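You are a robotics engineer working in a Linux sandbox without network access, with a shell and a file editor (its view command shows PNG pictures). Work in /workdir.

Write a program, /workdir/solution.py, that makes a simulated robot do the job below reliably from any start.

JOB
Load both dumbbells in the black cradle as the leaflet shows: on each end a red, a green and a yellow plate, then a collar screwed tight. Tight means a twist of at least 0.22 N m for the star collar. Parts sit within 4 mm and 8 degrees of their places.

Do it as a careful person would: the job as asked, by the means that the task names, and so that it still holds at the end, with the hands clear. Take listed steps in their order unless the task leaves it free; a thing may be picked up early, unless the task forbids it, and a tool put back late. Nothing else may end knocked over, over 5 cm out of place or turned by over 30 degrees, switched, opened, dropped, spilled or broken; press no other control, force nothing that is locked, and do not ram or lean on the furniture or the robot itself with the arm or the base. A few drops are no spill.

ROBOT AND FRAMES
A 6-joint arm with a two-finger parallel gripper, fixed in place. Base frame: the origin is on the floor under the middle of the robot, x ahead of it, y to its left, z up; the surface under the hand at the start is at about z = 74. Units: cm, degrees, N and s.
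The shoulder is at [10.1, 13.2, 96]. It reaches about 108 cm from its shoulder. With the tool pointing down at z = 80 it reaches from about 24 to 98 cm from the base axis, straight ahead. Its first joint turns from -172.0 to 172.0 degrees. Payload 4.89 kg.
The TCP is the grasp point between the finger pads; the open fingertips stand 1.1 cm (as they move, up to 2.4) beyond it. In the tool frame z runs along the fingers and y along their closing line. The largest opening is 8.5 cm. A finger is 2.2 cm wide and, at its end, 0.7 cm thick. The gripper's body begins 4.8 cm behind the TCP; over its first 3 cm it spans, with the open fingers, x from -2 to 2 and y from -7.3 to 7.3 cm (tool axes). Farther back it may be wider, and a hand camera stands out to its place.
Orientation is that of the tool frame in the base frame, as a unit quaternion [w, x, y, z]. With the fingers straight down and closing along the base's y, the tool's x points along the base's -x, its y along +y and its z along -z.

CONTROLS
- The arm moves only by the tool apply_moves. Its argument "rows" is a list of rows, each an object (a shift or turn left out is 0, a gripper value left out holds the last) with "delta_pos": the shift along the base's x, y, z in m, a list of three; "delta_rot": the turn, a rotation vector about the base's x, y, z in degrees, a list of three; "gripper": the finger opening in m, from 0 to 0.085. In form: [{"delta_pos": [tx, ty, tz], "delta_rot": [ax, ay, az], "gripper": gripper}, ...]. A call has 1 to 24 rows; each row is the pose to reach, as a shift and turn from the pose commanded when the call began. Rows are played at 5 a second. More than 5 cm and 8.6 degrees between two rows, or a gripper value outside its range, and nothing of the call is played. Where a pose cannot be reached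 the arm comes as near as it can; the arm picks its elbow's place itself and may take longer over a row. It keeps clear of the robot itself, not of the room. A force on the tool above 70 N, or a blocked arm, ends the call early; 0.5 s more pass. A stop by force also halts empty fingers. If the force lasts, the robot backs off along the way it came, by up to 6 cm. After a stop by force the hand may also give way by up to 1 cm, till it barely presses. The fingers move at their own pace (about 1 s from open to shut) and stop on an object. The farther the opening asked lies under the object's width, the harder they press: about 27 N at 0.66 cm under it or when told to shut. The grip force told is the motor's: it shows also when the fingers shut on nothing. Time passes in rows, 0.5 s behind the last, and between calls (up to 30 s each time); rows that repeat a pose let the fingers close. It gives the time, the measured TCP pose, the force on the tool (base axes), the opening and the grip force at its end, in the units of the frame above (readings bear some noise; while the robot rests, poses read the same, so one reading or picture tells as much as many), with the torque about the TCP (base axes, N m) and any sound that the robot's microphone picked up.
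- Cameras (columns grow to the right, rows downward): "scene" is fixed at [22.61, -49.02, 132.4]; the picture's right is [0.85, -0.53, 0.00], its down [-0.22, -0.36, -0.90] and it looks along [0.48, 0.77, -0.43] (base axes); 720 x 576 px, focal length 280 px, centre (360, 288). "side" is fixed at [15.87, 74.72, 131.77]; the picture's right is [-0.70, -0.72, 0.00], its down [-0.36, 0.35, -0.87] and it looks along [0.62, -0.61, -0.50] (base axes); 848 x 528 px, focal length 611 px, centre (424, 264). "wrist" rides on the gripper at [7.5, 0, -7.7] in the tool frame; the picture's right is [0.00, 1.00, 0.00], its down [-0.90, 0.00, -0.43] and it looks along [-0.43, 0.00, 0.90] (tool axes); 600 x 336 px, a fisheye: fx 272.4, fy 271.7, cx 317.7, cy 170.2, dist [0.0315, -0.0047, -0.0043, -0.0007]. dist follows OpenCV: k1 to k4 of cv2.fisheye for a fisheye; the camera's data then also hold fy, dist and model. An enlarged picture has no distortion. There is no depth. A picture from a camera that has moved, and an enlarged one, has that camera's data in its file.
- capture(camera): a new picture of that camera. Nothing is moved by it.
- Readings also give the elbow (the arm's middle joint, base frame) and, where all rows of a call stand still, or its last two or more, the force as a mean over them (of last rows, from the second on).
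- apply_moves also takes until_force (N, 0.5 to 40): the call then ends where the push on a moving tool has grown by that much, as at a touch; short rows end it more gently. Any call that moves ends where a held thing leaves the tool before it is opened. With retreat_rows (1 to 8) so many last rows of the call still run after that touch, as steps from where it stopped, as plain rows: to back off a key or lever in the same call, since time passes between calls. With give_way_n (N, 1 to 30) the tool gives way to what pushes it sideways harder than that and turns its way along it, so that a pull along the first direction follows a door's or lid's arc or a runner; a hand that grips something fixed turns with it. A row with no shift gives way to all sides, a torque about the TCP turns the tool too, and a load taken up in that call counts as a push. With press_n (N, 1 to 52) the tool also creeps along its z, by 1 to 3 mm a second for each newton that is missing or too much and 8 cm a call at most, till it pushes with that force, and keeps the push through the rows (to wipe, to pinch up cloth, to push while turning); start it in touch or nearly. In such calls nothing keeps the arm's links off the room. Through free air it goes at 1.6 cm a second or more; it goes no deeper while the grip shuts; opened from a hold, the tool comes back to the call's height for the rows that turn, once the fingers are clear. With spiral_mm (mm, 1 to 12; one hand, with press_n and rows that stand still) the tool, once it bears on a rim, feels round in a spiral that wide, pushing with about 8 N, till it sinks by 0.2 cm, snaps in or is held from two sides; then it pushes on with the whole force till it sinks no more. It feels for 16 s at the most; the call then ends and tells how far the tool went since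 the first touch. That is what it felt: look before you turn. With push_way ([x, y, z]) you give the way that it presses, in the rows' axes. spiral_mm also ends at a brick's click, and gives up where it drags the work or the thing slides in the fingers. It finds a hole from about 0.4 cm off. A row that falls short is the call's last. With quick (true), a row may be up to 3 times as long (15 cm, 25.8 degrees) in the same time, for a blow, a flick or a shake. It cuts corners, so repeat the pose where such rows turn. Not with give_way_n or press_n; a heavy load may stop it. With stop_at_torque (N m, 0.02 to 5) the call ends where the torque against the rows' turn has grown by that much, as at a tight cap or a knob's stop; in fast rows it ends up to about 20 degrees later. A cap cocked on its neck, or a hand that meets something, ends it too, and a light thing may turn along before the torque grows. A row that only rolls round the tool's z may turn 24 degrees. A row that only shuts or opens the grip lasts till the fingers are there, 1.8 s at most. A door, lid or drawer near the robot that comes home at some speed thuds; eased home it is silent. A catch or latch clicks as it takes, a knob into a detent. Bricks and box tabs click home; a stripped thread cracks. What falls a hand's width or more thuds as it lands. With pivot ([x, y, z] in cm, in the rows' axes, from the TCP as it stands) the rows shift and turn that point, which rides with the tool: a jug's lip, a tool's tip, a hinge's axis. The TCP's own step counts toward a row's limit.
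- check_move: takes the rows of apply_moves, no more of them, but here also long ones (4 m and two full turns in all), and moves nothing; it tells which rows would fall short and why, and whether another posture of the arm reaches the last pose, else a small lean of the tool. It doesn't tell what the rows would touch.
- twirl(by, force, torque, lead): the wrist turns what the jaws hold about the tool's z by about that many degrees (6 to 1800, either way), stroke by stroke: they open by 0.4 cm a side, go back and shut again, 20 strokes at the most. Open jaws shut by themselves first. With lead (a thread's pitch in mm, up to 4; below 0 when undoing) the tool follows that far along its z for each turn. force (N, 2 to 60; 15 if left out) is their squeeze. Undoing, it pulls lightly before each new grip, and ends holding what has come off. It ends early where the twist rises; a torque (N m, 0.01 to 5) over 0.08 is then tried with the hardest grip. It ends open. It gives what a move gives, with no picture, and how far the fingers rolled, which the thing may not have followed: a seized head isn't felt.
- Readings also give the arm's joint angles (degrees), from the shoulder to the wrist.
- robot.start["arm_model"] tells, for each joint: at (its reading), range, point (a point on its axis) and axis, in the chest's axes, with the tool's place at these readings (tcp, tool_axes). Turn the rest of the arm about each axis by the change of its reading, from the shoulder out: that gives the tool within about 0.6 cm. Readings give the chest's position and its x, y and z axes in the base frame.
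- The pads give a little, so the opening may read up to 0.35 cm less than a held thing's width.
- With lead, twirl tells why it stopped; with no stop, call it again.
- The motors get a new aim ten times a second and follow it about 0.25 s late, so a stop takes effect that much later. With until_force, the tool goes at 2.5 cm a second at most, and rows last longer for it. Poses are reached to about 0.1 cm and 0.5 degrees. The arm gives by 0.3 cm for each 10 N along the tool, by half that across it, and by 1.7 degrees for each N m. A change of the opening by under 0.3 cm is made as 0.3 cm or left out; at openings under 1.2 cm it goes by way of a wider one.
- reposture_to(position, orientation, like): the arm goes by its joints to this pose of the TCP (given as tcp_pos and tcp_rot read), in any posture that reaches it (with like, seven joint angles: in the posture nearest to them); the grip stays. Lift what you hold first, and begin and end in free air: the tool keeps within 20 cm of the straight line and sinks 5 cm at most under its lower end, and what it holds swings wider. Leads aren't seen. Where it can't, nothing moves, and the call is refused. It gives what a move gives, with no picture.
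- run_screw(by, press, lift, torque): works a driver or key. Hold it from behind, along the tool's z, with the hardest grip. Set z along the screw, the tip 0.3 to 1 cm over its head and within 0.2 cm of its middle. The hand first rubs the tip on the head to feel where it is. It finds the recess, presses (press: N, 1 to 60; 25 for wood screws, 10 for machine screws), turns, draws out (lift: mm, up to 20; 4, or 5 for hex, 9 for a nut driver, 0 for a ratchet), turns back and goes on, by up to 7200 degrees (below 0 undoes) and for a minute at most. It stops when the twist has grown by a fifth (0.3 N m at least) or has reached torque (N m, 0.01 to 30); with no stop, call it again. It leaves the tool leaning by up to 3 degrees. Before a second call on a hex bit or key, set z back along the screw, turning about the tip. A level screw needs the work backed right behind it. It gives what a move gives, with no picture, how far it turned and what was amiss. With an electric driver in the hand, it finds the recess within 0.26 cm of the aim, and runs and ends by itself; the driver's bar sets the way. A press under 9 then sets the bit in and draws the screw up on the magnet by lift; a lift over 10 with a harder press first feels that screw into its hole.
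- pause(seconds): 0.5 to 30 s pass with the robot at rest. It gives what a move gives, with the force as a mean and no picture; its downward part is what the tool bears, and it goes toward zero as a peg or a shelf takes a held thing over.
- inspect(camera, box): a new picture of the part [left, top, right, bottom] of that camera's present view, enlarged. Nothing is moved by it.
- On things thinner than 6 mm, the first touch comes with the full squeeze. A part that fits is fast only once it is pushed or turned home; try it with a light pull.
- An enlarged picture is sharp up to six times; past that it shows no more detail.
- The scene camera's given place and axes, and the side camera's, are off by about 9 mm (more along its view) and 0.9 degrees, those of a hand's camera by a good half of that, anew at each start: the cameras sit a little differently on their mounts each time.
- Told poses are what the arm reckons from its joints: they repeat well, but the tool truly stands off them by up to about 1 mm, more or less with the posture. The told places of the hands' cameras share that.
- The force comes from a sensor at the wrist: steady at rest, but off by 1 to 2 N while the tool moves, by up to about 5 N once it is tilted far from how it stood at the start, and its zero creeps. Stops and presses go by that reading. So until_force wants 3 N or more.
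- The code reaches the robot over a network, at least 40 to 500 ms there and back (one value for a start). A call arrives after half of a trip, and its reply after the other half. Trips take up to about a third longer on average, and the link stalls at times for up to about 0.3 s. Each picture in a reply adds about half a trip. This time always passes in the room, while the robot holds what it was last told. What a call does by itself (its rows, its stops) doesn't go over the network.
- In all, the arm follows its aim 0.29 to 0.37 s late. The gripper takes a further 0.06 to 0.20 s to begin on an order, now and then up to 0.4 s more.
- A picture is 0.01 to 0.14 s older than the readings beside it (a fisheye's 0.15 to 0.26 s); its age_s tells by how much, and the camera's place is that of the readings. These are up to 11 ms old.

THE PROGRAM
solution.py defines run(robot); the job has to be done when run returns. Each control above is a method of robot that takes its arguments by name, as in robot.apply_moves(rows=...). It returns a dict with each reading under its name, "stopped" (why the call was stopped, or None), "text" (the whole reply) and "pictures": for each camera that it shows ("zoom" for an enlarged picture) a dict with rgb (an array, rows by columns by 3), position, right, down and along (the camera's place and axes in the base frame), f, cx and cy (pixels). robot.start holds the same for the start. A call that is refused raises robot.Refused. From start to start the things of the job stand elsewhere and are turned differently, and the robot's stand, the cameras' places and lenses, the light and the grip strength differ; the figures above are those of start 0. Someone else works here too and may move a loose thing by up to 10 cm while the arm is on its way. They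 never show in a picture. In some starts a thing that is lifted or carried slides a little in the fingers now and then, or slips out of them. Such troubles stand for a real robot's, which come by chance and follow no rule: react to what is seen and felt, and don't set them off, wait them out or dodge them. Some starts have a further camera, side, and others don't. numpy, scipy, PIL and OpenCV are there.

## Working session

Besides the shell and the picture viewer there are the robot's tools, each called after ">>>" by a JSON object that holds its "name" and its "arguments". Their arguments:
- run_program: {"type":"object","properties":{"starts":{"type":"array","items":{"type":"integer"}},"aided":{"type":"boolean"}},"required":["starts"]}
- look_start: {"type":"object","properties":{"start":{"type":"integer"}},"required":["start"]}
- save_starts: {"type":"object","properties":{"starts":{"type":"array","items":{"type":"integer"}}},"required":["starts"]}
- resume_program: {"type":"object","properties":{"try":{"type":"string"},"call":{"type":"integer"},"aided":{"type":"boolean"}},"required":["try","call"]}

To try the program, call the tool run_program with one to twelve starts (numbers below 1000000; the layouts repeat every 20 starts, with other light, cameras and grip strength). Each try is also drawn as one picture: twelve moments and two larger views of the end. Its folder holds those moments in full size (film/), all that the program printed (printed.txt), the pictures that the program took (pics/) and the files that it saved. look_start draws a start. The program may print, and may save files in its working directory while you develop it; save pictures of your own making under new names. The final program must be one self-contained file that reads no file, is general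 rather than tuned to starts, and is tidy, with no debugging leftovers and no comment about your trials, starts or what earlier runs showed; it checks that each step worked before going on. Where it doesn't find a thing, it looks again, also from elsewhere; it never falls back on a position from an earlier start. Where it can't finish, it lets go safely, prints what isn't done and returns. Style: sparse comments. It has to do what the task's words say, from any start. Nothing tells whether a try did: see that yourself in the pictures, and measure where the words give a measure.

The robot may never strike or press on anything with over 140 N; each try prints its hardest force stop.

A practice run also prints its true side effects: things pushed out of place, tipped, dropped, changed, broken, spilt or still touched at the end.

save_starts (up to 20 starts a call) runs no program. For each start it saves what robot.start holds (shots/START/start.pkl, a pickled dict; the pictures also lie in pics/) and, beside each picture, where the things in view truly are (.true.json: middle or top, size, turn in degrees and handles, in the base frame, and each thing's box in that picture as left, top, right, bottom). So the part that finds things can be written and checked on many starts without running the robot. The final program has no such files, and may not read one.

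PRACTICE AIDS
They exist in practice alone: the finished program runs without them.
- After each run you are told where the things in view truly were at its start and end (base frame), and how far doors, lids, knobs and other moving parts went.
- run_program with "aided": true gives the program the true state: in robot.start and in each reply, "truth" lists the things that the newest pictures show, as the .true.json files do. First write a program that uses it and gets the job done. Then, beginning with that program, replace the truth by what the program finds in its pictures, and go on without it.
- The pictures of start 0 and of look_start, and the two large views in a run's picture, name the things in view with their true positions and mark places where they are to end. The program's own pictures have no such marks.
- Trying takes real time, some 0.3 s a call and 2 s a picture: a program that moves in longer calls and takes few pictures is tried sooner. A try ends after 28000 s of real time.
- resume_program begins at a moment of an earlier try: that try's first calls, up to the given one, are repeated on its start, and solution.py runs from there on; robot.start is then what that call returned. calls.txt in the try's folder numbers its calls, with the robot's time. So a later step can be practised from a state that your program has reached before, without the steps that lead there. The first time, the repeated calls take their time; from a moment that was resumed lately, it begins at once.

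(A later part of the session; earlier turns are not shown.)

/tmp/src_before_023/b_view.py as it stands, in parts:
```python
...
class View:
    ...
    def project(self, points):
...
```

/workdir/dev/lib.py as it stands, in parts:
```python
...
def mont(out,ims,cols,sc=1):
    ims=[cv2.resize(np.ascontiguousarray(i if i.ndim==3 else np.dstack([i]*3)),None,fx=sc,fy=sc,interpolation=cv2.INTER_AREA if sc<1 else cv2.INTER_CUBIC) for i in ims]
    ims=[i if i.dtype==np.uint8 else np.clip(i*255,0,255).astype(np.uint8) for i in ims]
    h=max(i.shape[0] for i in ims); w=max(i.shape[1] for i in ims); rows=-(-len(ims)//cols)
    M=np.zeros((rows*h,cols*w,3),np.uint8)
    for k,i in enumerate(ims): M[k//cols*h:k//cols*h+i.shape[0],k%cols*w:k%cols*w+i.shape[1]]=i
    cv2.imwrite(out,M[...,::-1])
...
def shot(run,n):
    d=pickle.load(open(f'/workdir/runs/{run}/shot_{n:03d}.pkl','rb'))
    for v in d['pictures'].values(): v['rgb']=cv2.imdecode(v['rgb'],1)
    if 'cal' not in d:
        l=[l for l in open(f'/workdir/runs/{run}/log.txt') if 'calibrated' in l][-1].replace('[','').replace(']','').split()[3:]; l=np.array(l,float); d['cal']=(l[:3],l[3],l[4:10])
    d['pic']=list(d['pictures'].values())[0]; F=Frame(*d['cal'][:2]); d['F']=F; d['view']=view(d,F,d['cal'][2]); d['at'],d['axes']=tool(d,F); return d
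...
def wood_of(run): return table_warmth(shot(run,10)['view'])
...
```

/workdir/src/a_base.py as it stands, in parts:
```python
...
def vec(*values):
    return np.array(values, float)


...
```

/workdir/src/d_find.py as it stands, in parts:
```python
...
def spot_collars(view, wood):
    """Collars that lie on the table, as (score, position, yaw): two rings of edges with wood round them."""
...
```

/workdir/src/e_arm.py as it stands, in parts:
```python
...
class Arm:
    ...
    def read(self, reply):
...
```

>>> {"name": "run_program", "arguments": {"starts": [69,70,60,62,63,64,65,66,67,71,72,73]}}

```text
start 69: the program ran to its end; ended at 2144 s after 1013 calls; force stops 0; side effects: none; picture: runs/029_start69/film.png
truly, at the start (base frame, cm): dumbbell bar middle [67.1, 33.1, 76.1], turned 176.0 degrees; large red plate middle [91.5, 44.1, 80.3], turned 0.0 degrees; medium green plate middle [91.5, 48.5, 79.6], turned 0.0 degrees; small yellow plate middle [91.5, 39.7, 78.6], turned 0.0 degrees; large red plate middle [91.5, 26.5, 80.3], turned 0.0 degrees; medium green plate middle [91.5, 35.3, 79.6], turned 0.0 degrees; small yellow plate middle [91.5, 30.9, 78.6], turned 0.0 degrees; dumbbell bar middle [74.3, -16.3, 76.1], turned 72.0 degrees; large red plate middle [91.5, -21.3, 80.3], turned 0.0 degrees; medium green plate middle [91.5, -16.9, 79.6], turned 0.0 degrees; small yellow plate middle [91.5, -12.5, 78.6], turned 0.0 degrees; large red plate middle [91.5, -25.7, 80.3], turned 0.0 degrees; medium green plate middle [91.5, -30.1, 79.6], turned 0.0 degrees; small yellow plate middle [91.5, -34.5, 78.6], turned 0.0 degrees; star collar middle [102.3, -3.9, 74.9], turned -83.0 degrees; star collar middle [82.9,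 18.3, 74.9], turned -177.0 degrees
truly, at the end (base frame, cm): dumbbell bar middle [77.0, 6.8, 84.5], turned 0.0 degrees; large red plate middle [77.0, 14.3, 84.5], turned 0.0 degrees; medium green plate middle [77.0, 15.6, 84.4], turned 0.0 degrees; small yellow plate middle [77.0, 16.8, 84.5], turned 0.0 degrees; large red plate middle [90.9, 14.3, 84.5], turned 180.0 degrees; medium green plate middle [90.9, 15.6, 84.5], turned 180.0 degrees; small yellow plate middle [90.9, 16.8, 84.5], turned 180.0 degrees; dumbbell bar middle [91.0, 6.8, 84.5], turned 180.0 degrees; large red plate middle [90.9, -0.7, 84.5], turned 180.0 degrees; medium green plate middle [90.9, -2.1, 84.5], turned 180.0 degrees; small yellow plate middle [90.9, -3.3, 84.5], turned 180.0 degrees; large red plate middle [76.9, -0.7, 84.4], turned 0.0 degrees; medium green plate middle [76.9, -2.1, 84.4], turned 0.0 degrees; small yellow plate middle [77.0, -3.3, 84.4], turned 0.0 degrees; star collar middle [91.0, 18.3, 84.5], turned 0.0 degrees; star collar middle [77.0, -4.7, 84.5], turned 0.0 degrees
Setback in load_plate: stopped in row 5: the held thing left the tool; the commanded pose is now the measured one.
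Both dumbbells are loaded and their collars are tight.

start 70: the program ran to its end; ended at 2656 s after 1356 calls; force stops 0; side effects: none; picture: runs/029_start70/film.png
truly, at the start (base frame, cm): dumbbell bar middle [63.7, -29.7, 76.1], turned 131.0 degrees; large red plate middle [81.8, -33.5, 80.3], turned 0.0 degrees; medium green plate middle [84.9, -30.4, 79.6], turned 0.0 degrees; small yellow plate middle [78.6, -36.6, 78.6], turned 0.0 degrees; large red plate middle [69.3, -45.9, 80.3], turned 0.0 degrees; medium green plate middle [75.5, -39.7, 79.6], turned 0.0 degrees; small yellow plate middle [72.4, -42.8, 78.6], turned 0.0 degrees; dumbbell bar middle [24.4, -69.7, 76.1], turned 65.0 degrees; large red plate middle [35.5, -79.7, 80.3], turned 0.0 degrees; medium green plate middle [38.6, -76.6, 79.6], turned 0.0 degrees; small yellow plate middle [41.7, -73.5, 78.6], turned 0.0 degrees; large red plate middle [32.4, -82.9, 80.3], turned 0.0 degrees; medium green plate middle [29.3, -86.0, 79.6], turned 0.0 degrees; small yellow plate middle [26.2, -89.1, 78.6], turned 0.0 degrees; star collar middle [34.5, -52.9, 74.9], turned -91.0 degrees; star collar middle [69.7, -58.4, 74.9], turned -107.0 degrees
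truly, at the end (base frame, cm): dumbbell bar middle [45.2, -49.5, 84.5], turned -45.0 degrees; large red plate middle [50.6, -44.3, 84.4], turned -45.0 degrees; medium green plate middle [51.5, -43.3, 84.4], turned -45.0 degrees; small yellow plate middle [52.4, -42.5, 84.4], turned -45.0 degrees; large red plate middle [60.3, -54.1, 84.5], turned 135.0 degrees; medium green plate middle [61.3, -53.2, 84.5], turned 135.0 degrees; small yellow plate middle [62.1, -52.3, 84.5], turned 135.0 degrees; dumbbell bar middle [55.1, -59.5, 84.5], turned 135.0 degrees; large red plate middle [49.8, -64.8, 84.6], turned 135.0 degrees; medium green plate middle [48.8, -65.7, 84.5], turned 135.0 degrees; small yellow plate middle [47.9, -66.5, 84.5], turned 135.0 degrees; large red plate middle [39.9, -54.8, 84.4], turned -45.0 degrees; medium green plate middle [38.9, -55.8, 84.4], turned -45.0 degrees; small yellow plate middle [38.1, -56.6, 84.4], turned -45.0 degrees; star collar middle [63.2, -51.3, 84.5], turned -45.0 degrees; star collar middle [53.4, -41.4, 84.5], turned -45.0 degrees
Setback in bring_out_collar: stopped in row 6: the held thing left the tool; the commanded pose is now the measured one.
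Setback in bring_out_collar: stopped in row 8: the held thing left the tool; the commanded pose is now the measured one.
Setback in lay_bar: stopped in row 6: the held thing left the tool; the commanded pose is now the measured one.
Setback in load_plate: stopped in row 7: the held thing left the tool; the commanded pose is now the measured one.
Setback in mount_collar: a collar is not where it was.
Setback in mount_collar: a collar is not where it was.
Setback in mount_collar: a collar is not where it was.
Setback in mount_collar: a collar is not where it was.
Setback in mount_collar: a collar is not where it was.
Setback in mount_collar: a collar is not where it was.
Setback in mount_collar: a collar is not where it was.
Setback in mount_collar: a collar is not where it was.
Setback in mount_collar: a collar is not where it was.
Setback in mount_collar: a collar is not where it was.
Setback in mount_collar: a collar is not where it was.
Setback in mount_collar: a collar is not where it was.
Setback in mount_collar: a collar is not where it was.
Setback in mount_collar: a collar is not where it was.
Not done: 0 bar(s) to lay in, 0 plate(s) to load, 1 collar(s) to tighten; a collar is not where it was.

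start 60: the program ran to its end; ended at 2182 s after 1000 calls; force stops 0; side effects: none; picture: runs/029_start60/film.png
truly, at the start (base frame, cm): dumbbell bar middle [60.5, 36.4, 76.1], turned -173.0 degrees; large red plate middle [86.5, 44.1, 80.3], turned 0.0 degrees; medium green plate middle [86.5, 48.5, 79.6], turned 0.0 degrees; small yellow plate middle [86.5, 39.7, 78.6], turned 0.0 degrees; large red plate middle [86.5, 26.5, 80.3], turned 0.0 degrees; medium green plate middle [86.5, 35.3, 79.6], turned 0.0 degrees; small yellow plate middle [86.5, 30.9, 78.6], turned 0.0 degrees; dumbbell bar middle [70.7, -17.1, 76.1], turned 81.0 degrees; large red plate middle [86.5, -21.3, 80.3], turned 0.0 degrees; medium green plate middle [86.5, -16.9, 79.6], turned 0.0 degrees; small yellow plate middle [86.5, -12.5, 78.6], turned 0.0 degrees; large red plate middle [86.5, -25.7, 80.3], turned 0.0 degrees; medium green plate middle [86.5, -30.1, 79.6], turned 0.0 degrees; small yellow plate middle [86.5, -34.5, 78.6], turned 0.0 degrees; star collar middle [92.3, -1.7, 74.9], turned 178.0 degrees; star collar middle [67.2, 16.0, 74.9], turned 65.0 degrees
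truly, at the end (base frame, cm): dumbbell bar middle [72.0, 6.8, 84.5], turned 0.0 degrees; large red plate middle [72.0, 14.3, 84.4], turned 0.0 degrees; medium green plate middle [72.0, 15.7, 84.4], turned 0.0 degrees; small yellow plate middle [72.0, 16.9, 84.4], turned 0.0 degrees; large red plate middle [86.0, 14.2, 84.4], turned 0.0 degrees; medium green plate middle [86.0, 15.6, 84.4], turned 0.0 degrees; small yellow plate middle [86.0, 16.8, 84.4], turned 0.0 degrees; dumbbell bar middle [86.0, 6.7, 84.5], turned 0.0 degrees; large red plate middle [85.9, -0.8, 84.5], turned 0.0 degrees; medium green plate middle [85.9, -2.1, 84.5], turned 0.0 degrees; small yellow plate middle [85.9, -3.3, 84.5], turned 0.0 degrees; large red plate middle [71.9, -0.7, 84.5], turned 0.0 degrees; medium green plate middle [71.9, -2.0, 84.5], turned 0.0 degrees; small yellow plate middle [71.9, -3.2, 84.5], turned 0.0 degrees; star collar middle [72.0, 18.3, 84.5], turned 180.0 degrees; star collar middle [72.0, -4.7, 84.5], turned 0.0 degrees
Setback in bring_out_collar: a collar has been moved.
Both dumbbells are loaded and their collars are tight.

start 62: the program ran to its end; ended at 2055 s after 965 calls; force stops 0; side effects: none; picture: runs/029_start62/film.png
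truly, at the start (base frame, cm): dumbbell bar middle [51.6, 11.1, 76.1], turned 170.0 degrees; large red plate middle [76.5, 29.1, 80.3], turned 0.0 degrees; medium green plate middle [76.5, 33.5, 79.6], turned 0.0 degrees; small yellow plate middle [76.5, 24.7, 78.6], turned 0.0 degrees; large red plate middle [76.5, 11.5, 80.3], turned 0.0 degrees; medium green plate middle [76.5, 20.3, 79.6], turned 0.0 degrees; small yellow plate middle [76.5, 15.9, 78.6], turned 0.0 degrees; dumbbell bar middle [54.5, -40.5, 76.1], turned 98.0 degrees; large red plate middle [76.5, -36.3, 80.3], turned 0.0 degrees; medium green plate middle [76.5, -31.9, 79.6], turned 0.0 degrees; small yellow plate middle [76.5, -27.5, 78.6], turned 0.0 degrees; large red plate middle [76.5, -40.7, 80.3], turned 0.0 degrees; medium green plate middle [76.5, -45.1, 79.6], turned 0.0 degrees; small yellow plate middle [76.5, -49.5, 78.6], turned 0.0 degrees; star collar middle [80.8, -18.8, 74.9], turned 83.0 degrees; star collar middle [66.1, 5.9, 74.9], turned 104.0 degrees
truly, at the end (base frame, cm): dumbbell bar middle [76.0, -8.2, 84.5], turned 180.0 degrees; large red plate middle [62.0, -0.8, 84.5], turned 0.0 degrees; medium green plate middle [62.0, 0.6, 84.5], turned 0.0 degrees; small yellow plate middle [62.1, 1.8, 84.5], turned 0.0 degrees; large red plate middle [75.9, -0.7, 84.4], turned -180.0 degrees; medium green plate middle [76.0, 0.7, 84.4], turned -180.0 degrees; small yellow plate middle [76.0, 1.9, 84.4], turned 180.0 degrees; dumbbell bar middle [62.0, -8.3, 84.5], turned 0.0 degrees; large red plate middle [75.9, -15.7, 84.5], turned 180.0 degrees; medium green plate middle [75.9, -17.0, 84.5], turned 180.0 degrees; small yellow plate middle [75.9, -18.2, 84.5],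 turned -180.0 degrees; large red plate middle [62.0, -15.8, 84.4], turned 0.0 degrees; medium green plate middle [62.0, -17.1, 84.4], turned 0.0 degrees; small yellow plate middle [62.0, -18.3, 84.4], turned 0.0 degrees; star collar middle [62.0, 3.2, 84.5], turned 180.0 degrees; star collar middle [62.0, -19.8, 84.5], turned 0.0 degrees
Both dumbbells are loaded and their collars are tight.

start 63: the program ran to its end; ended at 2272 s after 982 calls; force stops 0; side effects: none; picture: runs/029_start63/film.png
truly, at the start (base frame, cm): dumbbell bar middle [57.7, 27.5, 76.1], turned -177.0 degrees; large red plate middle [76.5, 34.1, 80.3], turned 0.0 degrees; medium green plate middle [76.5, 38.5, 79.6], turned 0.0 degrees; small yellow plate middle [76.5, 29.7, 78.6], turned 0.0 degrees; large red plate middle [76.5, 16.5, 80.3], turned 0.0 degrees; medium green plate middle [76.5, 25.3, 79.6], turned 0.0 degrees; small yellow plate middle [76.5, 20.9, 78.6], turned 0.0 degrees; dumbbell bar middle [55.4, -34.8, 76.1], turned 113.0 degrees; large red plate middle [76.5, -31.3, 80.3], turned 0.0 degrees; medium green plate middle [76.5, -26.9, 79.6], turned 0.0 degrees; small yellow plate middle [76.5, -22.5, 78.6], turned 0.0 degrees; large red plate middle [76.5, -35.7, 80.3], turned 0.0 degrees; medium green plate middle [76.5, -40.1, 79.6], turned 0.0 degrees; small yellow plate middle [76.5, -44.5, 78.6], turned 0.0 degrees; star collar middle [76.0, -14.8, 74.9], turned -154.0 degrees; star collar middle [65.7, 31.3, 74.9], turned 15.0 degrees
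truly, at the end (base frame, cm): dumbbell bar middle [76.0, -3.0, 84.5], turned -180.0 degrees; large red plate middle [62.0, 4.3, 84.4], turned 0.0 degrees; medium green plate middle [62.0, 5.6, 84.4], turned 0.0 degrees; small yellow plate middle [62.0, 6.8, 84.4], turned 0.0 degrees; large red plate middle [75.9, 4.5, 84.5], turned -180.0 degrees; medium green plate middle [76.0, 5.9, 84.5], turned -180.0 degrees; small yellow plate middle [75.9, 7.1, 84.5], turned 180.0 degrees; dumbbell bar middle [62.0, -3.2, 84.5], turned 0.0 degrees; large red plate middle [76.0, -10.5, 84.6], turned 180.0 degrees; medium green plate middle [76.0, -11.8, 84.6], turned 180.0 degrees; small yellow plate middle [76.0, -13.0, 84.6], turned 180.0 degrees; large red plate middle [61.9, -10.7, 84.4], turned 0.0 degrees; medium green plate middle [61.9, -12.1, 84.4], turned 0.0 degrees; small yellow plate middle [61.9, -13.3, 84.4], turned 0.0 degrees; star collar middle [62.0, -14.7, 84.5], turned -180.0 degrees; star collar middle [76.0, 8.5, 84.5], turned 180.0 degrees
Setback in mount_collar: the collar is not on the bar.
Both dumbbells are loaded and their collars are tight.

start 64: the program ran to its end; ended at 2052 s after 935 calls; force stops 0; side effects: none; picture: runs/029_start64/film.png
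truly, at the start (base frame, cm): dumbbell bar middle [63.3, 30.7, 76.1], turned 173.0 degrees; large red plate middle [86.5, 44.1, 80.3], turned 0.0 degrees; medium green plate middle [86.5, 48.5, 79.6], turned 0.0 degrees; small yellow plate middle [86.5, 39.7, 78.6], turned 0.0 degrees; large red plate middle [86.5, 26.5, 80.3], turned 0.0 degrees; medium green plate middle [86.5, 35.3, 79.6], turned 0.0 degrees; small yellow plate middle [86.5, 30.9, 78.6], turned 0.0 degrees; dumbbell bar middle [64.7, -20.4, 76.1], turned 87.0 degrees; large red plate middle [86.5, -21.3, 80.3], turned 0.0 degrees; medium green plate middle [86.5, -16.9, 79.6], turned 0.0 degrees; small yellow plate middle [86.5, -12.5, 78.6], turned 0.0 degrees; large red plate middle [86.5, -25.7, 80.3], turned 0.0 degrees; medium green plate middle [86.5, -30.1, 79.6], turned 0.0 degrees; small yellow plate middle [86.5, -34.5, 78.6], turned 0.0 degrees; star collar middle [62.1, 1.2, 74.9], turned 178.0 degrees; star collar middle [74.4, 24.9, 74.9], turned 175.0 degrees
truly, at the end (base frame, cm): dumbbell bar middle [72.0, 6.7, 84.5], turned 0.0 degrees; large red plate middle [72.1, 14.2, 84.5], turned 0.0 degrees; medium green plate middle [72.0, 15.6, 84.5], turned 0.0 degrees; small yellow plate middle [72.1, 16.8, 84.5], turned 0.0 degrees; large red plate middle [86.0, 14.3, 84.4], turned 0.0 degrees; medium green plate middle [86.0, 15.6, 84.5], turned 0.0 degrees; small yellow plate middle [86.0, 16.8, 84.4], turned 0.0 degrees; dumbbell bar middle [86.0, 6.8, 84.5], turned 0.0 degrees; large red plate middle [85.9, -0.7, 84.5], turned 0.0 degrees; medium green plate middle [85.9, -2.1, 84.5], turned 0.0 degrees; small yellow plate middle [85.9, -3.3, 84.5], turned 0.0 degrees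; large red plate middle [72.0, -0.8, 84.4], turned 0.0 degrees; medium green plate middle [72.0, -2.1, 84.4], turned 0.0 degrees; small yellow plate middle [72.0, -3.3, 84.4], turned 0.0 degrees; star collar middle [86.0, -4.7, 84.5], turned 0.0 degrees; star collar middle [72.0, 18.2, 84.5], turned -180.0 degrees
Both dumbbells are loaded and their collars are tight.

start 65: the program ran to its end; ended at 2076 s after 897 calls; force stops 0; side effects: none; picture: runs/029_start65/film.png
truly, at the start (base frame, cm): dumbbell bar middle [62.5, 31.8, 76.1], turned -176.0 degrees; large red plate middle [81.5, 39.1, 80.3], turned 0.0 degrees; medium green plate middle [81.5, 43.5, 79.6], turned 0.0 degrees; small yellow plate middle [81.5, 34.7, 78.6], turned 0.0 degrees; large red plate middle [81.5, 21.5, 80.3], turned 0.0 degrees; medium green plate middle [81.5, 30.3, 79.6], turned 0.0 degrees; small yellow plate middle [81.5, 25.9, 78.6], turned 0.0 degrees; dumbbell bar middle [54.9, -25.4, 76.1], turned 92.0 degrees; large red plate middle [81.5, -26.3, 80.3], turned 0.0 degrees; medium green plate middle [81.5, -21.9, 79.6], turned 0.0 degrees; small yellow plate middle [81.5, -17.5, 78.6], turned 0.0 degrees; large red plate middle [81.5, -30.7, 80.3], turned 0.0 degrees; medium green plate middle [81.5, -35.1, 79.6], turned 0.0 degrees; small yellow plate middle [81.5, -39.5, 78.6], turned 0.0 degrees; star collar middle [62.7, -11.4, 74.9], turned 175.0 degrees; star collar middle [71.0, 20.9, 74.9], turned -86.0 degrees
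truly, at the end (base frame, cm): dumbbell bar middle [81.0, 1.8, 84.5], turned 0.0 degrees; large red plate middle [67.0, 9.3, 84.4], turned 0.0 degrees; medium green plate middle [66.9, 10.6, 84.4], turned 0.0 degrees; small yellow plate middle [67.0, 11.8, 84.4], turned 0.0 degrees; large red plate middle [81.0, 9.3, 84.4], turned 0.0 degrees; medium green plate middle [81.0, 10.6, 84.4], turned 0.0 degrees; small yellow plate middle [81.0, 11.8, 84.4], turned 0.0 degrees; dumbbell bar middle [67.0, 1.8, 84.5], turned 180.0 degrees; large red plate middle [81.0, -5.7, 84.4], turned 0.0 degrees; medium green plate middle [81.0, -7.1, 84.4], turned 0.0 degrees; small yellow plate middle [80.9, -8.3, 84.4], turned 0.0 degrees; large red plate middle [66.9, -5.7, 84.5], turned 180.0 degrees; medium green plate middle [66.9, -7.1, 84.5], turned 180.0 degrees; small yellow plate middle [66.9, -8.3, 84.5], turned 180.0 degrees; star collar middle [67.0, -9.7, 84.5], turned 0.0 degrees; star collar middle [81.0, 13.3, 84.5], turned 0.0 degrees
Setback in lay_bar: stopped in row 6: the held thing left the tool; the commanded pose is now the measured one.
Setback in load_plate: stopped in row 9: the held thing left the tool; the commanded pose is now the measured one.
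Setback in mount_collar: stopped in row 5: the held thing left the tool; the commanded pose is now the measured one.
Both dumbbells are loaded and their collars are tight.

start 66: the program ran to its end; ended at 2343 s after 1225 calls; force stops 0; side effects: none; picture: runs/029_start66/film.png
truly, at the start (base frame, cm): dumbbell bar middle [70.0, 31.8, 76.1], turned 176.0 degrees; large red plate middle [91.5, 39.1, 80.3], turned 0.0 degrees; medium green plate middle [91.5, 43.5, 79.6], turned 0.0 degrees; small yellow plate middle [91.5, 34.7, 78.6], turned 0.0 degrees; large red plate middle [91.5, 21.5, 80.3], turned 0.0 degrees; medium green plate middle [91.5, 30.3, 79.6], turned 0.0 degrees; small yellow plate middle [91.5, 25.9, 78.6], turned 0.0 degrees; dumbbell bar middle [70.4, -23.9, 76.1], turned 92.0 degrees; large red plate middle [91.5, -26.3, 80.3], turned 0.0 degrees; medium green plate middle [91.5, -21.9, 79.6], turned 0.0 degrees; small yellow plate middle [91.5, -17.5, 78.6], turned 0.0 degrees; large red plate middle [91.5, -30.7, 80.3], turned 0.0 degrees; medium green plate middle [91.5, -35.1, 79.6], turned 0.0 degrees; small yellow plate middle [91.5, -39.5, 78.6], turned 0.0 degrees; star collar middle [97.4, -9.9, 74.9], turned 130.0 degrees; star collar middle [95.7, 13.4, 74.9], turned 56.0 degrees
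truly, at the end (base frame, cm): dumbbell bar middle [77.0, 1.8, 84.5], turned 0.0 degrees; large red plate middle [77.0, 9.3, 84.4], turned 0.0 degrees; medium green plate middle [77.0, 10.6, 84.4], turned 0.0 degrees; small yellow plate middle [77.0, 11.8, 84.4], turned 0.0 degrees; large red plate middle [91.0, 9.2, 84.5], turned 0.0 degrees; medium green plate middle [91.0, 10.6, 84.4], turned 0.0 degrees; small yellow plate middle [91.0, 11.8, 84.5], turned 0.0 degrees; dumbbell bar middle [91.0, 1.7, 84.5], turned 0.0 degrees; large red plate middle [91.0, -5.8, 84.4], turned 0.0 degrees; medium green plate middle [91.0, -7.1, 84.4], turned 0.0 degrees; small yellow plate middle [91.0, -8.3, 84.4], turned 0.0 degrees; large red plate middle [77.0, -5.7, 84.4], turned 0.0 degrees; medium green plate middle [77.0, -7.1, 84.4], turned 0.0 degrees; small yellow plate middle [76.9, -8.3, 84.4], turned 0.0 degrees; star collar middle [91.0, -9.8, 84.5], turned 0.0 degrees; star collar middle [77.0, -9.7, 84.5], turned 0.0 degrees
Setback in bring_out_collar: stopped in row 5: the held thing left the tool; the commanded pose is now the measured one.
Setback in load_plate: stopped in row 10: the held thing left the tool; the commanded pose is now the measured one.
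Both dumbbells are loaded and their collars are tight.

start 67: the program ran to its end; ended at 2171 s after 1089 calls; force stops 0; side effects: none; picture: runs/029_start67/film.png
truly, at the start (base frame, cm): dumbbell bar middle [65.6, 14.2, 76.1], turned 159.0 degrees; large red plate middle [86.5, 29.1, 80.3], turned 0.0 degrees; medium green plate middle [86.5, 33.5, 79.6], turned 0.0 degrees; small yellow plate middle [86.5, 24.7, 78.6], turned 0.0 degrees; large red plate middle [86.5, 11.5, 80.3], turned 0.0 degrees; medium green plate middle [86.5, 20.3, 79.6], turned 0.0 degrees; small yellow plate middle [86.5, 15.9, 78.6], turned 0.0 degrees; dumbbell bar middle [65.2, -35.7, 76.1], turned 88.0 degrees; large red plate middle [86.5, -36.3, 80.3], turned 0.0 degrees; medium green plate middle [86.5, -31.9, 79.6], turned 0.0 degrees; small yellow plate middle [86.5, -27.5, 78.6], turned 0.0 degrees; large red plate middle [86.5, -40.7, 80.3], turned 0.0 degrees; medium green plate middle [86.5, -45.1, 79.6], turned 0.0 degrees; small yellow plate middle [86.5, -49.5, 78.6], turned 0.0 degrees; star collar middle [59.4, -12.2, 74.9], turned -30.0 degrees; star collar middle [84.3, 4.9, 74.9], turned 163.0 degrees
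truly, at the end (base frame, cm): dumbbell bar middle [72.0, -7.7, 84.5], turned 180.0 degrees; large red plate middle [72.0, -0.2, 84.6], turned 180.0 degrees; medium green plate middle [72.0, 1.1, 84.6], turned 180.0 degrees; small yellow plate middle [72.0, 2.3, 84.6], turned 180.0 degrees; large red plate middle [86.0, -0.8, 84.4], turned 0.0 degrees; medium green plate middle [86.0, 0.6, 84.4], turned 0.0 degrees; small yellow plate middle [86.0, 1.8, 84.4], turned 0.0 degrees; dumbbell bar middle [86.0, -8.3, 84.5], turned 0.0 degrees; large red plate middle [85.9, -15.8, 84.4], turned 0.0 degrees; medium green plate middle [86.0, -17.1, 84.4], turned 0.0 degrees; small yellow plate middle [86.0, -18.3, 84.4], turned 0.0 degrees; large red plate middle [72.0, -15.2, 84.6], turned -180.0 degrees; medium green plate middle [72.0, -16.5, 84.6], turned -180.0 degrees; small yellow plate middle [72.0, -17.7, 84.6], turned -180.0 degrees; star collar middle [72.0, -19.2, 84.5], turned -180.0 degrees; star collar middle [72.0, 3.8, 84.5], turned 0.0 degrees
Setback in mount_collar: the collar is not on the bar.
Both dumbbells are loaded and their collars are tight.

start 71: the program ran to its end; ended at 1826 s after 919 calls; force stops 0; side effects: none; picture: runs/029_start71/film.png
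truly, at the start (base frame, cm): dumbbell bar middle [62.2, 21.3, 76.1], turned -178.0 degrees; large red plate middle [86.5, 34.1, 80.3], turned 0.0 degrees; medium green plate middle [86.5, 38.5, 79.6], turned 0.0 degrees; small yellow plate middle [86.5, 29.7, 78.6], turned 0.0 degrees; large red plate middle [86.5, 16.5, 80.3], turned 0.0 degrees; medium green plate middle [86.5, 25.3, 79.6], turned 0.0 degrees; small yellow plate middle [86.5, 20.9, 78.6], turned 0.0 degrees; dumbbell bar middle [67.3, -31.6, 76.1], turned 83.0 degrees; large red plate middle [86.5, -31.3, 80.3], turned 0.0 degrees; medium green plate middle [86.5, -26.9, 79.6], turned 0.0 degrees; small yellow plate middle [86.5, -22.5, 78.6], turned 0.0 degrees; large red plate middle [86.5, -35.7, 80.3], turned 0.0 degrees; medium green plate middle [86.5, -40.1, 79.6], turned 0.0 degrees; small yellow plate middle [86.5, -44.5, 78.6], turned 0.0 degrees; star collar middle [94.2, -14.1, 74.9], turned -61.0 degrees; star collar middle [71.7, 17.7, 74.9], turned 31.0 degrees
truly, at the end (base frame, cm): dumbbell bar middle [86.0, -3.2, 84.5], turned 0.0 degrees; large red plate middle [72.0, 4.4, 84.4], turned 0.0 degrees; medium green plate middle [71.9, 5.7, 84.4], turned -180.0 degrees; small yellow plate middle [71.9, 6.9, 84.4], turned 0.0 degrees; large red plate middle [86.0, 4.3, 84.4], turned 0.0 degrees; medium green plate middle [86.0, 5.6, 84.4], turned 0.0 degrees; small yellow plate middle [86.0, 6.8, 84.4], turned 0.0 degrees; dumbbell bar middle [72.0, -3.1, 84.5], turned 180.0 degrees; large red plate middle [85.9, -10.7, 84.5], turned 0.0 degrees; medium green plate middle [85.9, -12.1, 84.5], turned 0.0 degrees; small yellow plate middle [85.9, -13.3, 84.5], turned 0.0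 degrees; large red plate middle [71.9, -10.6, 84.5], turned 180.0 degrees; medium green plate middle [71.9, -12.0, 84.5], turned 180.0 degrees; small yellow plate middle [71.9, -13.2, 84.5], turned 180.0 degrees; star collar middle [72.0, 8.4, 84.5], turned 0.0 degrees; star collar middle [72.0, -14.6, 84.5], turned 180.0 degrees
Both dumbbells are loaded and their collars are tight.

start 72: the program ran to its end; ended at 1911 s after 902 calls; force stops 0; side effects: none; picture: runs/029_start72/film.png
truly, at the start (base frame, cm): dumbbell bar middle [66.8, 34.0, 76.1], turned -163.0 degrees; large red plate middle [81.5, 44.1, 80.3], turned 0.0 degrees; medium green plate middle [81.5, 48.5, 79.6], turned 0.0 degrees; small yellow plate middle [81.5, 39.7, 78.6], turned 0.0 degrees; large red plate middle [81.5, 26.5, 80.3], turned 0.0 degrees; medium green plate middle [81.5, 35.3, 79.6], turned 0.0 degrees; small yellow plate middle [81.5, 30.9, 78.6], turned 0.0 degrees; dumbbell bar middle [70.6, -15.8, 76.1], turned 95.0 degrees; large red plate middle [81.5, -21.3, 80.3], turned 0.0 degrees; medium green plate middle [81.5, -16.9, 79.6], turned 0.0 degrees; small yellow plate middle [81.5, -12.5, 78.6], turned 0.0 degrees; large red plate middle [81.5, -25.7, 80.3], turned 0.0 degrees; medium green plate middle [81.5, -30.1, 79.6], turned 0.0 degrees; small yellow plate middle [81.5, -34.5, 78.6], turned 0.0 degrees; star collar middle [58.6, -15.4, 74.9], turned -147.0 degrees; star collar middle [55.6, 34.5, 74.9], turned -7.0 degrees
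truly, at the end (base frame, cm): dumbbell bar middle [81.0, 6.7, 84.5], turned 0.0 degrees; large red plate middle [67.0, 14.3, 84.4], turned 0.0 degrees; medium green plate middle [67.0, 15.6, 84.4], turned 0.0 degrees; small yellow plate middle [67.0, 16.8, 84.4], turned 0.0 degrees; large red plate middle [81.0, 14.2, 84.5], turned 0.0 degrees; medium green plate middle [81.0, 15.6, 84.4], turned 0.0 degrees; small yellow plate middle [81.0, 16.8, 84.4], turned 0.0 degrees; dumbbell bar middle [67.0, 6.8, 84.5], turned 0.0 degrees; large red plate middle [81.0, -0.8, 84.4], turned 0.0 degrees; medium green plate middle [81.0, -2.1, 84.4], turned 0.0 degrees; small yellow plate middle [81.0, -3.3, 84.4], turned 0.0 degrees; large red plate middle [66.9, -0.7, 84.4], turned 0.0 degrees; medium green plate middle [67.0, -2.1, 84.4], turned 0.0 degrees; small yellow plate middle [67.0, -3.3, 84.4], turned 0.0 degrees; star collar middle [81.0, -4.8, 84.5], turned 0.0 degrees; star collar middle [81.0, 18.2, 84.5], turned 180.0 degrees
Both dumbbells are loaded and their collars are tight.

start 73: the program ran to its end; ended at 1837 s after 771 calls; force stops 0; side effects: none; picture: runs/029_start73/film.png
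truly, at the start (base frame, cm): dumbbell bar middle [60.2, 19.5, 76.1], turned -168.0 degrees; large red plate middle [81.5, 29.1, 80.3], turned 0.0 degrees; medium green plate middle [81.5, 33.5, 79.6], turned 0.0 degrees; small yellow plate middle [81.5, 24.7, 78.6], turned 0.0 degrees; large red plate middle [81.5, 11.5, 80.3], turned 0.0 degrees; medium green plate middle [81.5, 20.3, 79.6], turned 0.0 degrees; small yellow plate middle [81.5, 15.9, 78.6], turned 0.0 degrees; dumbbell bar middle [59.1, -37.8, 76.1], turned 96.0 degrees; large red plate middle [81.5, -36.3, 80.3], turned 0.0 degrees; medium green plate middle [81.5, -31.9, 79.6], turned 0.0 degrees; small yellow plate middle [81.5, -27.5, 78.6], turned 0.0 degrees; large red plate middle [81.5, -40.7, 80.3], turned 0.0 degrees; medium green plate middle [81.5, -45.1, 79.6], turned 0.0 degrees; small yellow plate middle [81.5, -49.5, 78.6], turned 0.0 degrees; star collar middle [56.7, -16.2, 74.9], turned 74.0 degrees; star collar middle [56.5, -1.2, 74.9], turned 136.0 degrees
truly, at the end (base frame, cm): dumbbell bar middle [81.0, -8.3, 84.5], turned 0.0 degrees; large red plate middle [66.9, -0.6, 84.5], turned -180.0 degrees; medium green plate middle [66.9, 0.7, 84.5], turned -180.0 degrees; small yellow plate middle [66.9, 1.9, 84.5], turned 180.0 degrees; large red plate middle [81.0, -0.8, 84.4], turned 0.0 degrees; medium green plate middle [81.0, 0.6, 84.4], turned 0.0 degrees; small yellow plate middle [81.0, 1.8, 84.4], turned 0.0 degrees; dumbbell bar middle [67.0, -8.1, 84.5], turned -180.0 degrees; large red plate middle [80.9, -15.8, 84.4], turned 0.0 degrees; medium green plate middle [81.0, -17.1, 84.4], turned 0.0 degrees; small yellow plate middle [81.0, -18.3, 84.4],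 turned 0.0 degrees; large red plate middle [66.9, -15.6, 84.5], turned 180.0 degrees; medium green plate middle [66.9, -17.0, 84.5], turned 180.0 degrees; small yellow plate middle [66.9, -18.2, 84.5], turned 180.0 degrees; star collar middle [67.0, -19.6, 84.5], turned 180.0 degrees; star collar middle [67.0, 3.3, 84.5], turned 180.0 degrees
Both dumbbells are loaded and their collars are tight.
```

```bash
cd /workdir && for s in 63 67; do echo == $s; grep -v "shot\|cradled\|racks\| stack" runs/029_start$s/log.txt | grep -B22 -A14 "TROUBLE the collar is not" | cut -c1-200; done
```

```text
== 63
 680 1546.9 pull 0.30 1.26
 681 1548.4 pull 0.45 4.54
 685 1559.0 stroke 13.18 0.00
 687 1567.6 stroke 13.08 0.00
 689 1576.3 stroke 12.98 0.06
 691 1585.0 stroke 12.88 0.03
 693 1593.5 stroke 12.78 0.07
 695 1602.5 stroke 12.68 0.03
 697 1611.0 stroke 12.58 -0.02
 699 1619.6 stroke 12.48 0.01
 701 1628.8 stroke 12.38 0.02
 703 1637.3 stroke 12.28 0.04
 705 1645.8 stroke 12.18 0.03
 707 1654.4 stroke 12.08 -0.01
 709 1663.2 stroke 11.98 0.04
 711 1671.7 stroke 11.88 0.00
 713 1680.4 stroke 11.78 0.01
 730 1708.3 wrench 11.84 [0.09 -0.02 0.06 0.04 0.15 0.07 0.10 -0.06] 5.15
 748 1739.6 wrench 11.84 [0.07 0.01 -0.01 0.01 0.07 -0.07 0.08 0.13] 5.21
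 766 1770.8 wrench 11.84 [0.07 -0.02 0.05 0.03 0.32 0.30 0.30 0.18] 5.15
 784 1801.1 wrench 11.84 [0.25 0.27 0.24 0.41 0.33 0.38 0.15 0.29] 5.07
 802 1832.1 wrench 11.84 [0.25 0.31 0.23 0.22 0.34 0.33 0.32 0.19] 4.59
 802 1832.1 TROUBLE the collar is not on the bar
 817 1860.6 stock () ((0.62 [-7.54 13.66 0.90] 0.67))
 817 1860.6 STEP resume_collar ((7.00 -1))
 824 1882.1 touched (7.00 -1) 11.21 12.28 [-2.45 -3.02 -1.32]
 825 1884.0 collar gap -0.13
 832 1898.8 pull 0.30 3.88
 833 1900.4 pull 0.45 7.89
 852 1932.5 wrench 11.51 [0.20 0.33 0.25 0.37 0.31 0.35 0.24 0.42] 5.21
 863 1959.9 touched (7.00 -1) 11.20 12.27 [-2.40 -2.64 -1.05]
 864 1961.9 collar gap -0.12
 864 1961.9 STEP mount_collar ((-7.00 -1))
 869 1972.0 collar ((0.58 [-7.73 13.66 0.90] -2.74))
 870 1972.0 grasp [-7.70 14.37 2.31] (87.26 [-0.00 0.96 0.00]) [0.35 7.36 5.16] 7.00
 874 1982.5 collar again [-7.73 13.66 0.90] [-7.69 13.75 0.90] 1.17 0.73
 877 1989.9 take 5.71 [-2.19 2.09 0.09]
== 67
 921 1793.2 stroke 13.45 0.02
 923 1801.5 stroke 13.35 0.04
 925 1809.3 stroke 13.25 -0.01
 927 1816.9 stroke 13.15 0.04
 929 1824.7 stroke 13.05 -0.05
 931 1832.5 stroke 12.95 0.09
 933 1840.4 stroke 12.85 0.04
 935 1848.4 stroke 12.75 -0.01
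 937 1856.8 stroke 12.65 0.07
 939 1864.6 stroke 12.55 0.07
 941 1872.4 stroke 12.45 0.07
 943 1880.0 stroke 12.35 0.04
 945 1888.1 stroke 12.25 0.04
 947 1896.3 stroke 12.15 0.05
 949 1904.3 stroke 12.05 0.06
 951 1911.9 stroke 11.95 0.15
 953 1920.2 stroke 11.85 0.06
 955 1928.4 stroke 11.75 0.21
 957 1936.5 stroke 11.65 0.24
 959 1944.7 stroke 11.55 0.22
 976 1968.5 wrench 11.61 [0.38 0.24 0.31 0.25 0.34 0.33 0.23 0.25] 5.12
 994 1995.3 wrench 11.61 [0.40 0.40 0.39 0.38 0.48 0.37 0.44 0.20] 4.65
 994 1995.3 TROUBLE the collar is not on the bar
1009 2019.3 stock () ()
1009 2019.3 STEP resume_collar ((-7.00 -1))
1016 2038.4 touched (-7.00 -1) 10.90 12.26 [0.57 -3.78 -2.12]
1017 2040.1 collar gap 0.16
1024 2053.0 pull 0.30 7.27
1028 2063.3 stroke 11.31 0.27
1030 2071.4 stroke 11.21 0.16
1032 2079.6 stroke 11.11 0.33
1049 2103.2 wrench 11.20 [0.38 0.36 0.51 0.26 0.46 0.20 0.41 0.21] 5.20
1067 2129.0 wrench 11.20 [0.40 0.27 0.21 0.24 0.32 0.28 0.38 0.24] 5.20
1078 2152.8 touched (-7.00 -1) 10.91 12.25 [3.25 -3.04 -2.40]
1079 2154.6 collar gap 0.14
1079 2154.6 STEP check_dumbbell (7.00)
1084 2163.1 length 7.00 21.23
```

```bash
cd /workdir && grep -v "shot\|cradled\|racks\| stack" runs/029_start70/log.txt | grep "STEP\|TROUBLE\|stock\|collar \|set down" | cut -c1-230 | sed -n 1,400p | awk 'NR<75 || NR>0' | grep -v "load_plate (\(red\|yellow\)\|settle" | head -110
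```

```text
  26   42.7 stock ((0.95 [-7.50 -29.00 2.10] 18.00) (0.93 [-8.00 27.00 2.10] -6.00)) ((0.79 [-12.19 -10.04 0.90] 13.68) (0.75 [6.58 -9.65 0.90] -11.15) (0.70 [3.64 10.77 0.90] 3.67) (0.50 [16.22 10.91 0.90] -1.32))
  27   42.7 STEP bring_out_collar (0)
  29   53.1 collar ((0.80 [-12.10 -10.11 0.90] 15.35) (0.56 [6.38 -9.55 0.90] -9.67))
  42   62.3 collar again [-12.10 -10.11 0.90] [-12.03 -9.74 0.90] -2.03 0.49
  53   84.5 set down [-16.31 11.82 2.52] [0.01 -0.02 -0.01]
  58   88.0 STEP bring_out_collar (1)
  61   92.8 collar ((0.57 [16.46 10.95 0.90] -1.66) (0.58 [3.63 10.80 0.90] 6.37))
  72  101.4 collar again [3.63 10.80 0.90] [3.62 10.75 0.90] -2.55 0.62
  83  123.5 set down [-17.09 21.15 2.45] [0.02 -0.03 0.05]
  91  127.1 STEP bring_out_collar (2)
  94  132.9 collar ((0.79 [-16.09 11.96 0.90] 29.72) (0.62 [-17.07 20.87 0.90] 1.00) (0.47 [16.44 10.81 0.90] -2.40))
 104  139.3 collar again [-16.09 11.96 0.90] [-16.19 12.02 0.90] 1.44 0.60
 115  161.2 set down [-16.00 30.00 2.23] [0.04 0.01 0.02]
 122  164.6 STEP bring_out_collar (0)
 125  170.8 collar ((0.64 [6.64 -9.51 0.90] -14.27) (0.49 [16.45 10.80 0.90] -3.88))
 137  181.3 collar again [6.64 -9.51 0.90] [6.52 -9.59 0.90] 2.08 0.75
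 141  189.2 TROUBLE stopped in row 6: the held thing left the tool; the commanded pose is now the measured one
 156  213.7 stock ((0.96 [-7.50 -29.00 2.10] 18.00) (0.94 [-8.00 27.00 2.10] -6.00)) ((0.78 [6.28 -9.72 0.90] -6.80) (0.68 [-17.09 20.84 0.90] -0.60) (0.61 [-15.80 30.01 0.90] -86.53) (0.53 [16.43 10.84 0.90] -2.77))
 160  213.7 STEP bring_out_collar (1)
 162  224.3 collar ((0.77 [-16.95 20.92 0.90] -0.57) (0.50 [16.50 10.75 0.90] -6.94) (0.51 [-15.93 29.95 0.90] -31.59))
 171  231.3 collar again [-16.95 20.92 0.90] [-17.08 20.97 0.90] 1.07 0.61
 182  253.8 set down [-16.00 -12.00 2.23] [-0.02 -0.00 0.02]
 190  257.4 STEP bring_out_collar (2)
 193  263.4 collar ((0.56 [16.52 10.85 0.90] -1.10))
 202  270.4 collar again [16.52 10.85 0.90] [16.52 10.89 0.90] -1.16 0.53
 215  295.2 set down [-16.00 12.00 2.23] [0.01 -0.02 0.03]
 226  298.8 STEP bring_out_collar (0)
 229  304.8 collar ((0.65 [6.35 -9.61 0.90] -9.82))
 239  315.1 collar again [6.35 -9.61 0.90] [6.20 -9.65 0.90] 1.46 0.78
 243  323.5 TROUBLE stopped in row 8: the held thing left the tool; the commanded pose is now the measured one
 258  348.7 stock ((0.97 [-7.50 -29.00 2.10] 18.00) (0.94 [-8.00 26.75 2.10] -6.00)) ((0.80 [-16.00 -12.13 0.90] -0.43) (0.76 [6.09 -9.63 0.90] -6.13) (0.71 [-16.03 11.91 0.90] -0.38) (0.62 [-15.93 29.98 0.90] -90.91))
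 258  348.7 STEP lay_bar (7.00)
 269  378.1 TROUBLE stopped in row 6: the held thing left the tool; the commanded pose is now the measured one
 284  401.8 stock ((0.94 [-8.00 -29.25 2.10] 22.00) (0.93 [-8.00 26.75 2.10] -6.00)) ((0.79 [-16.02 -12.13 0.90] 0.18) (0.78 [6.10 -9.64 0.90] -6.17) (0.67 [-16.03 11.94 0.90] -1.82) (0.61 [-15.86 29.91 0.90] -32.89))
 284  401.8 STEP lay_bar (7.00)
 309  458.9 STEP lay_bar (-7.00)
 414  659.8 STEP load_plate (green (7.00 1))
 430  691.3 STEP load_plate (green (-7.00 1))
 463  758.6 STEP load_plate (green (7.00 -1))
 470  771.6 TROUBLE stopped in row 7: the held thing left the tool; the commanded pose is now the measured one
 490  807.8 stock () ((0.83 [-15.86 29.89 0.90] 29.79) (0.81 [-16.06 -12.15 0.90] 0.36) (0.74 [-15.92 11.85 0.90] 0.27) (0.45 [5.81 -9.58 0.90] -7.15))
 490  807.8 STEP load_plate (green (7.00 -1))
 506  838.2 STEP load_plate (green (-7.00 -1))
 651 1107.1 STEP mount_collar ((7.00 1))
 655 1113.2 collar ((0.80 [-15.88 11.87 0.90] -2.11) (0.78 [-15.83 30.03 0.90] 27.53) (0.60 [-16.01 -12.06 0.90] 3.94))
 660 1122.9 collar again [-15.83 30.03 0.90] [-15.87 29.96 0.90] 2.54 0.70
 670 1143.8 collar in hand -0.03 0.63 0 0.63
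 742 1349.5 collar gap -0.00
 742 1349.5 STEP mount_collar ((-7.00 1))
 747 1358.2 collar ((0.80 [-15.85 11.98 0.90] 0.26) (0.66 [-16.20 -11.96 0.90] -1.95))
 753 1368.8 collar again [-15.85 11.98 0.90] [-15.89 12.04 0.90] 0.53 0.87
 764 1396.1 collar in hand -0.10 0.59 0 0.59
 837 1598.0 collar gap -0.04
 837 1598.0 STEP mount_collar ((7.00 -1))
 842 1606.5 collar ((0.83 [-15.96 -12.03 0.90] 0.44))
 848 1615.8 collar again [-15.96 -12.03 0.90] [-16.04 -11.99 0.90] 1.75 0.63
 859 1641.6 collar in hand -0.31 0.68 -6 0.68
 935 1865.6 collar gap -0.03
 935 1865.6 STEP mount_collar ((-7.00 -1))
 940 1874.0 collar ()
 942 1878.2 collar ()
 942 1878.2 TROUBLE a collar is not where it was
 968 1927.7 stock () ((0.45 [5.73 -9.69 0.90] -3.67))
 968 1927.7 STEP mount_collar ((-7.00 -1))
 972 1935.1 collar ()
 974 1939.4 collar ()
 974 1939.4 TROUBLE a collar is not where it was
1000 1988.9 stock () ((0.42 [6.34 -9.47 0.90] -6.92))
1000 1988.9 STEP mount_collar ((-7.00 -1))
1004 1996.3 collar ()
1006 2000.6 collar ()
1006 2000.6 TROUBLE a collar is not where it was
1032 2048.5 stock () ((0.42 [5.61 -9.82 0.90] 3.06))
1032 2048.5 STEP mount_collar ((-7.00 -1))
1036 2055.6 collar ()
1038 2059.6 collar ()
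1038 2059.6 TROUBLE a collar is not where it was
1064 2106.9 stock () ((0.44 [5.70 -9.63 0.90] -2.78))
1064 2106.9 STEP mount_collar ((-7.00 -1))
1068 2114.3 collar ()
1070 2118.4 collar ()
1070 2118.4 TROUBLE a collar is not where it was
1096 2167.2 stock () ((0.40 [6.24 -9.31 0.90] -5.76))
1096 2167.2 STEP mount_collar ((-7.00 -1))
1100 2174.6 collar ()
1102 2178.8 collar ()
1102 2178.8 TROUBLE a collar is not where it was
1128 2228.4 stock () ((0.43 [6.05 -9.30 0.90] -5.04))
1128 2228.4 STEP mount_collar ((-7.00 -1))
1132 2235.9 collar ()
1134 2240.3 collar ()
1134 2240.3 TROUBLE a collar is not where it was
1160 2289.3 stock () ((0.41 [6.19 -9.33 0.90] -6.61))
1160 2289.3 STEP mount_collar ((-7.00 -1))
1164 2296.6 collar ()
1166 2300.8 collar ()
1166 2300.8 TROUBLE a collar is not where it was
1192 2349.6 stock () ((0.44 [6.12 -9.34 0.90] -5.91))
1192 2349.6 STEP mount_collar ((-7.00 -1))
1196 2356.8 collar ()
1198 2361.0 collar ()
1198 2361.0 TROUBLE a collar is not where it was
1224 2409.7 stock () ((0.44 [6.24 -9.30 0.90] -5.38))
1224 2409.7 STEP mount_collar ((-7.00 -1))
1228 2416.9 collar ()
1230 2421.1 collar ()
1230 2421.1 TROUBLE a collar is not where it was
1256 2469.5 stock () ((0.42 [5.64 -9.61 0.90] 1.94))
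1256 2469.5 STEP mount_collar ((-7.00 -1))
1260 2476.7 collar ()
```

```bash
cd /workdir && grep -n " shot " runs/029_start70/log.txt | awk '$2>935 && $2<975' | cut -c1-120; python3 - <<'E'
exec(open('/workdir/dev/lib.py').read())
run='029_start70'
ns=[int(l.split()[3]) for l in open(f'/workdir/runs/{run}/log.txt') if ' shot ' in l and 938<int(l.split()[0])<970]
wood=wood_of(run); ims=[]
for n in ns:
    s=shot(run,n)
    if s['zoom']: continue
    v=s['view']; r=spot_collars(v,wood); print(n,v.place,[(round(a,2),p) for a,p,_ in r])
    u=v.project(vec(6,-9.6,1.8)); img=v.rgb.copy()
    cv2.circle(img,tuple(int(a) for a in u),30,(255,0,255),1); ims.append(img)
mont('/workdir/pics/m.png',ims[:8],2)
E
```

```text
563: 938 1871.6    shot 113 check_stacks/stack_top
570: 940 1874.0    shot 114 refind_collar/mount_collar
572: 942 1878.2    shot 115 refind_collar/mount_collar
575: 946 1885.0    shot 116 check_stacks/survey
582: 948 1887.7    shot 117 check_stacks/survey
589: 950 1890.4    shot 118 survey/attempt
590: 952 1893.6    shot 119 survey/attempt
591: 954 1896.5    shot 120 survey/attempt
592: 956 1899.7    shot 121 survey/attempt
593: 958 1906.3    shot 122 survey/attempt
594: 960 1912.0    shot 123 survey/attempt
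595: 962 1916.1    shot 124 survey/attempt
596: 964 1919.7    shot 125 survey/attempt
597: 966 1923.8    shot 126 survey/attempt
598: 968 1927.7    shot 127 survey/attempt
602: 970 1932.8    shot 128 check_stacks/stack_top
609: 972 1935.1    shot 129 refind_collar/mount_collar
611: 974 1939.4    shot 130 refind_collar/mount_collarTraceback (most recent call last):
  File "<stdin>", line 7, in <module>
KeyError: 'zoom'
```

```bash
cd /workdir && python3 - <<'E'
exec(open('/workdir/dev/lib.py').read())
run='029_start70'
wood=wood_of(run); ims=[]
for n in (114,115,118,120,123,124,125,126):
    s=shot(run,n)
    v=s['view']; r=spot_collars(v,wood); print(n,v.place,[(round(a,2),p) for a,p,_ in r])
    u=v.project(vec(6,-9.6,1.8)); img=v.rgb.copy()
    cv2.circle(img,tuple(int(a) for a in u),30,(255,0,255),1); ims.append(img)
mont('/workdir/pics/m.png',ims[:8],2)
E
```

```text
114 [ 1.67 -9.31 30.49] []
115 [ -0.21 -19.46  28.51] []
118 [-13.02 -29.71  37.65] [(0.45, array([ 5.73, -9.69,  0.9 ]))]
120 [-24.03   0.16  37.59] []
123 [-26.01 -29.83  37.64] []
124 [  0.83 -29.61  35.84] [(0.42, array([ 5.66, -9.83,  0.9 ]))]
125 [-10.02 -13.74  37.58] []
126 [-9.97 14.16 37.68] []
```

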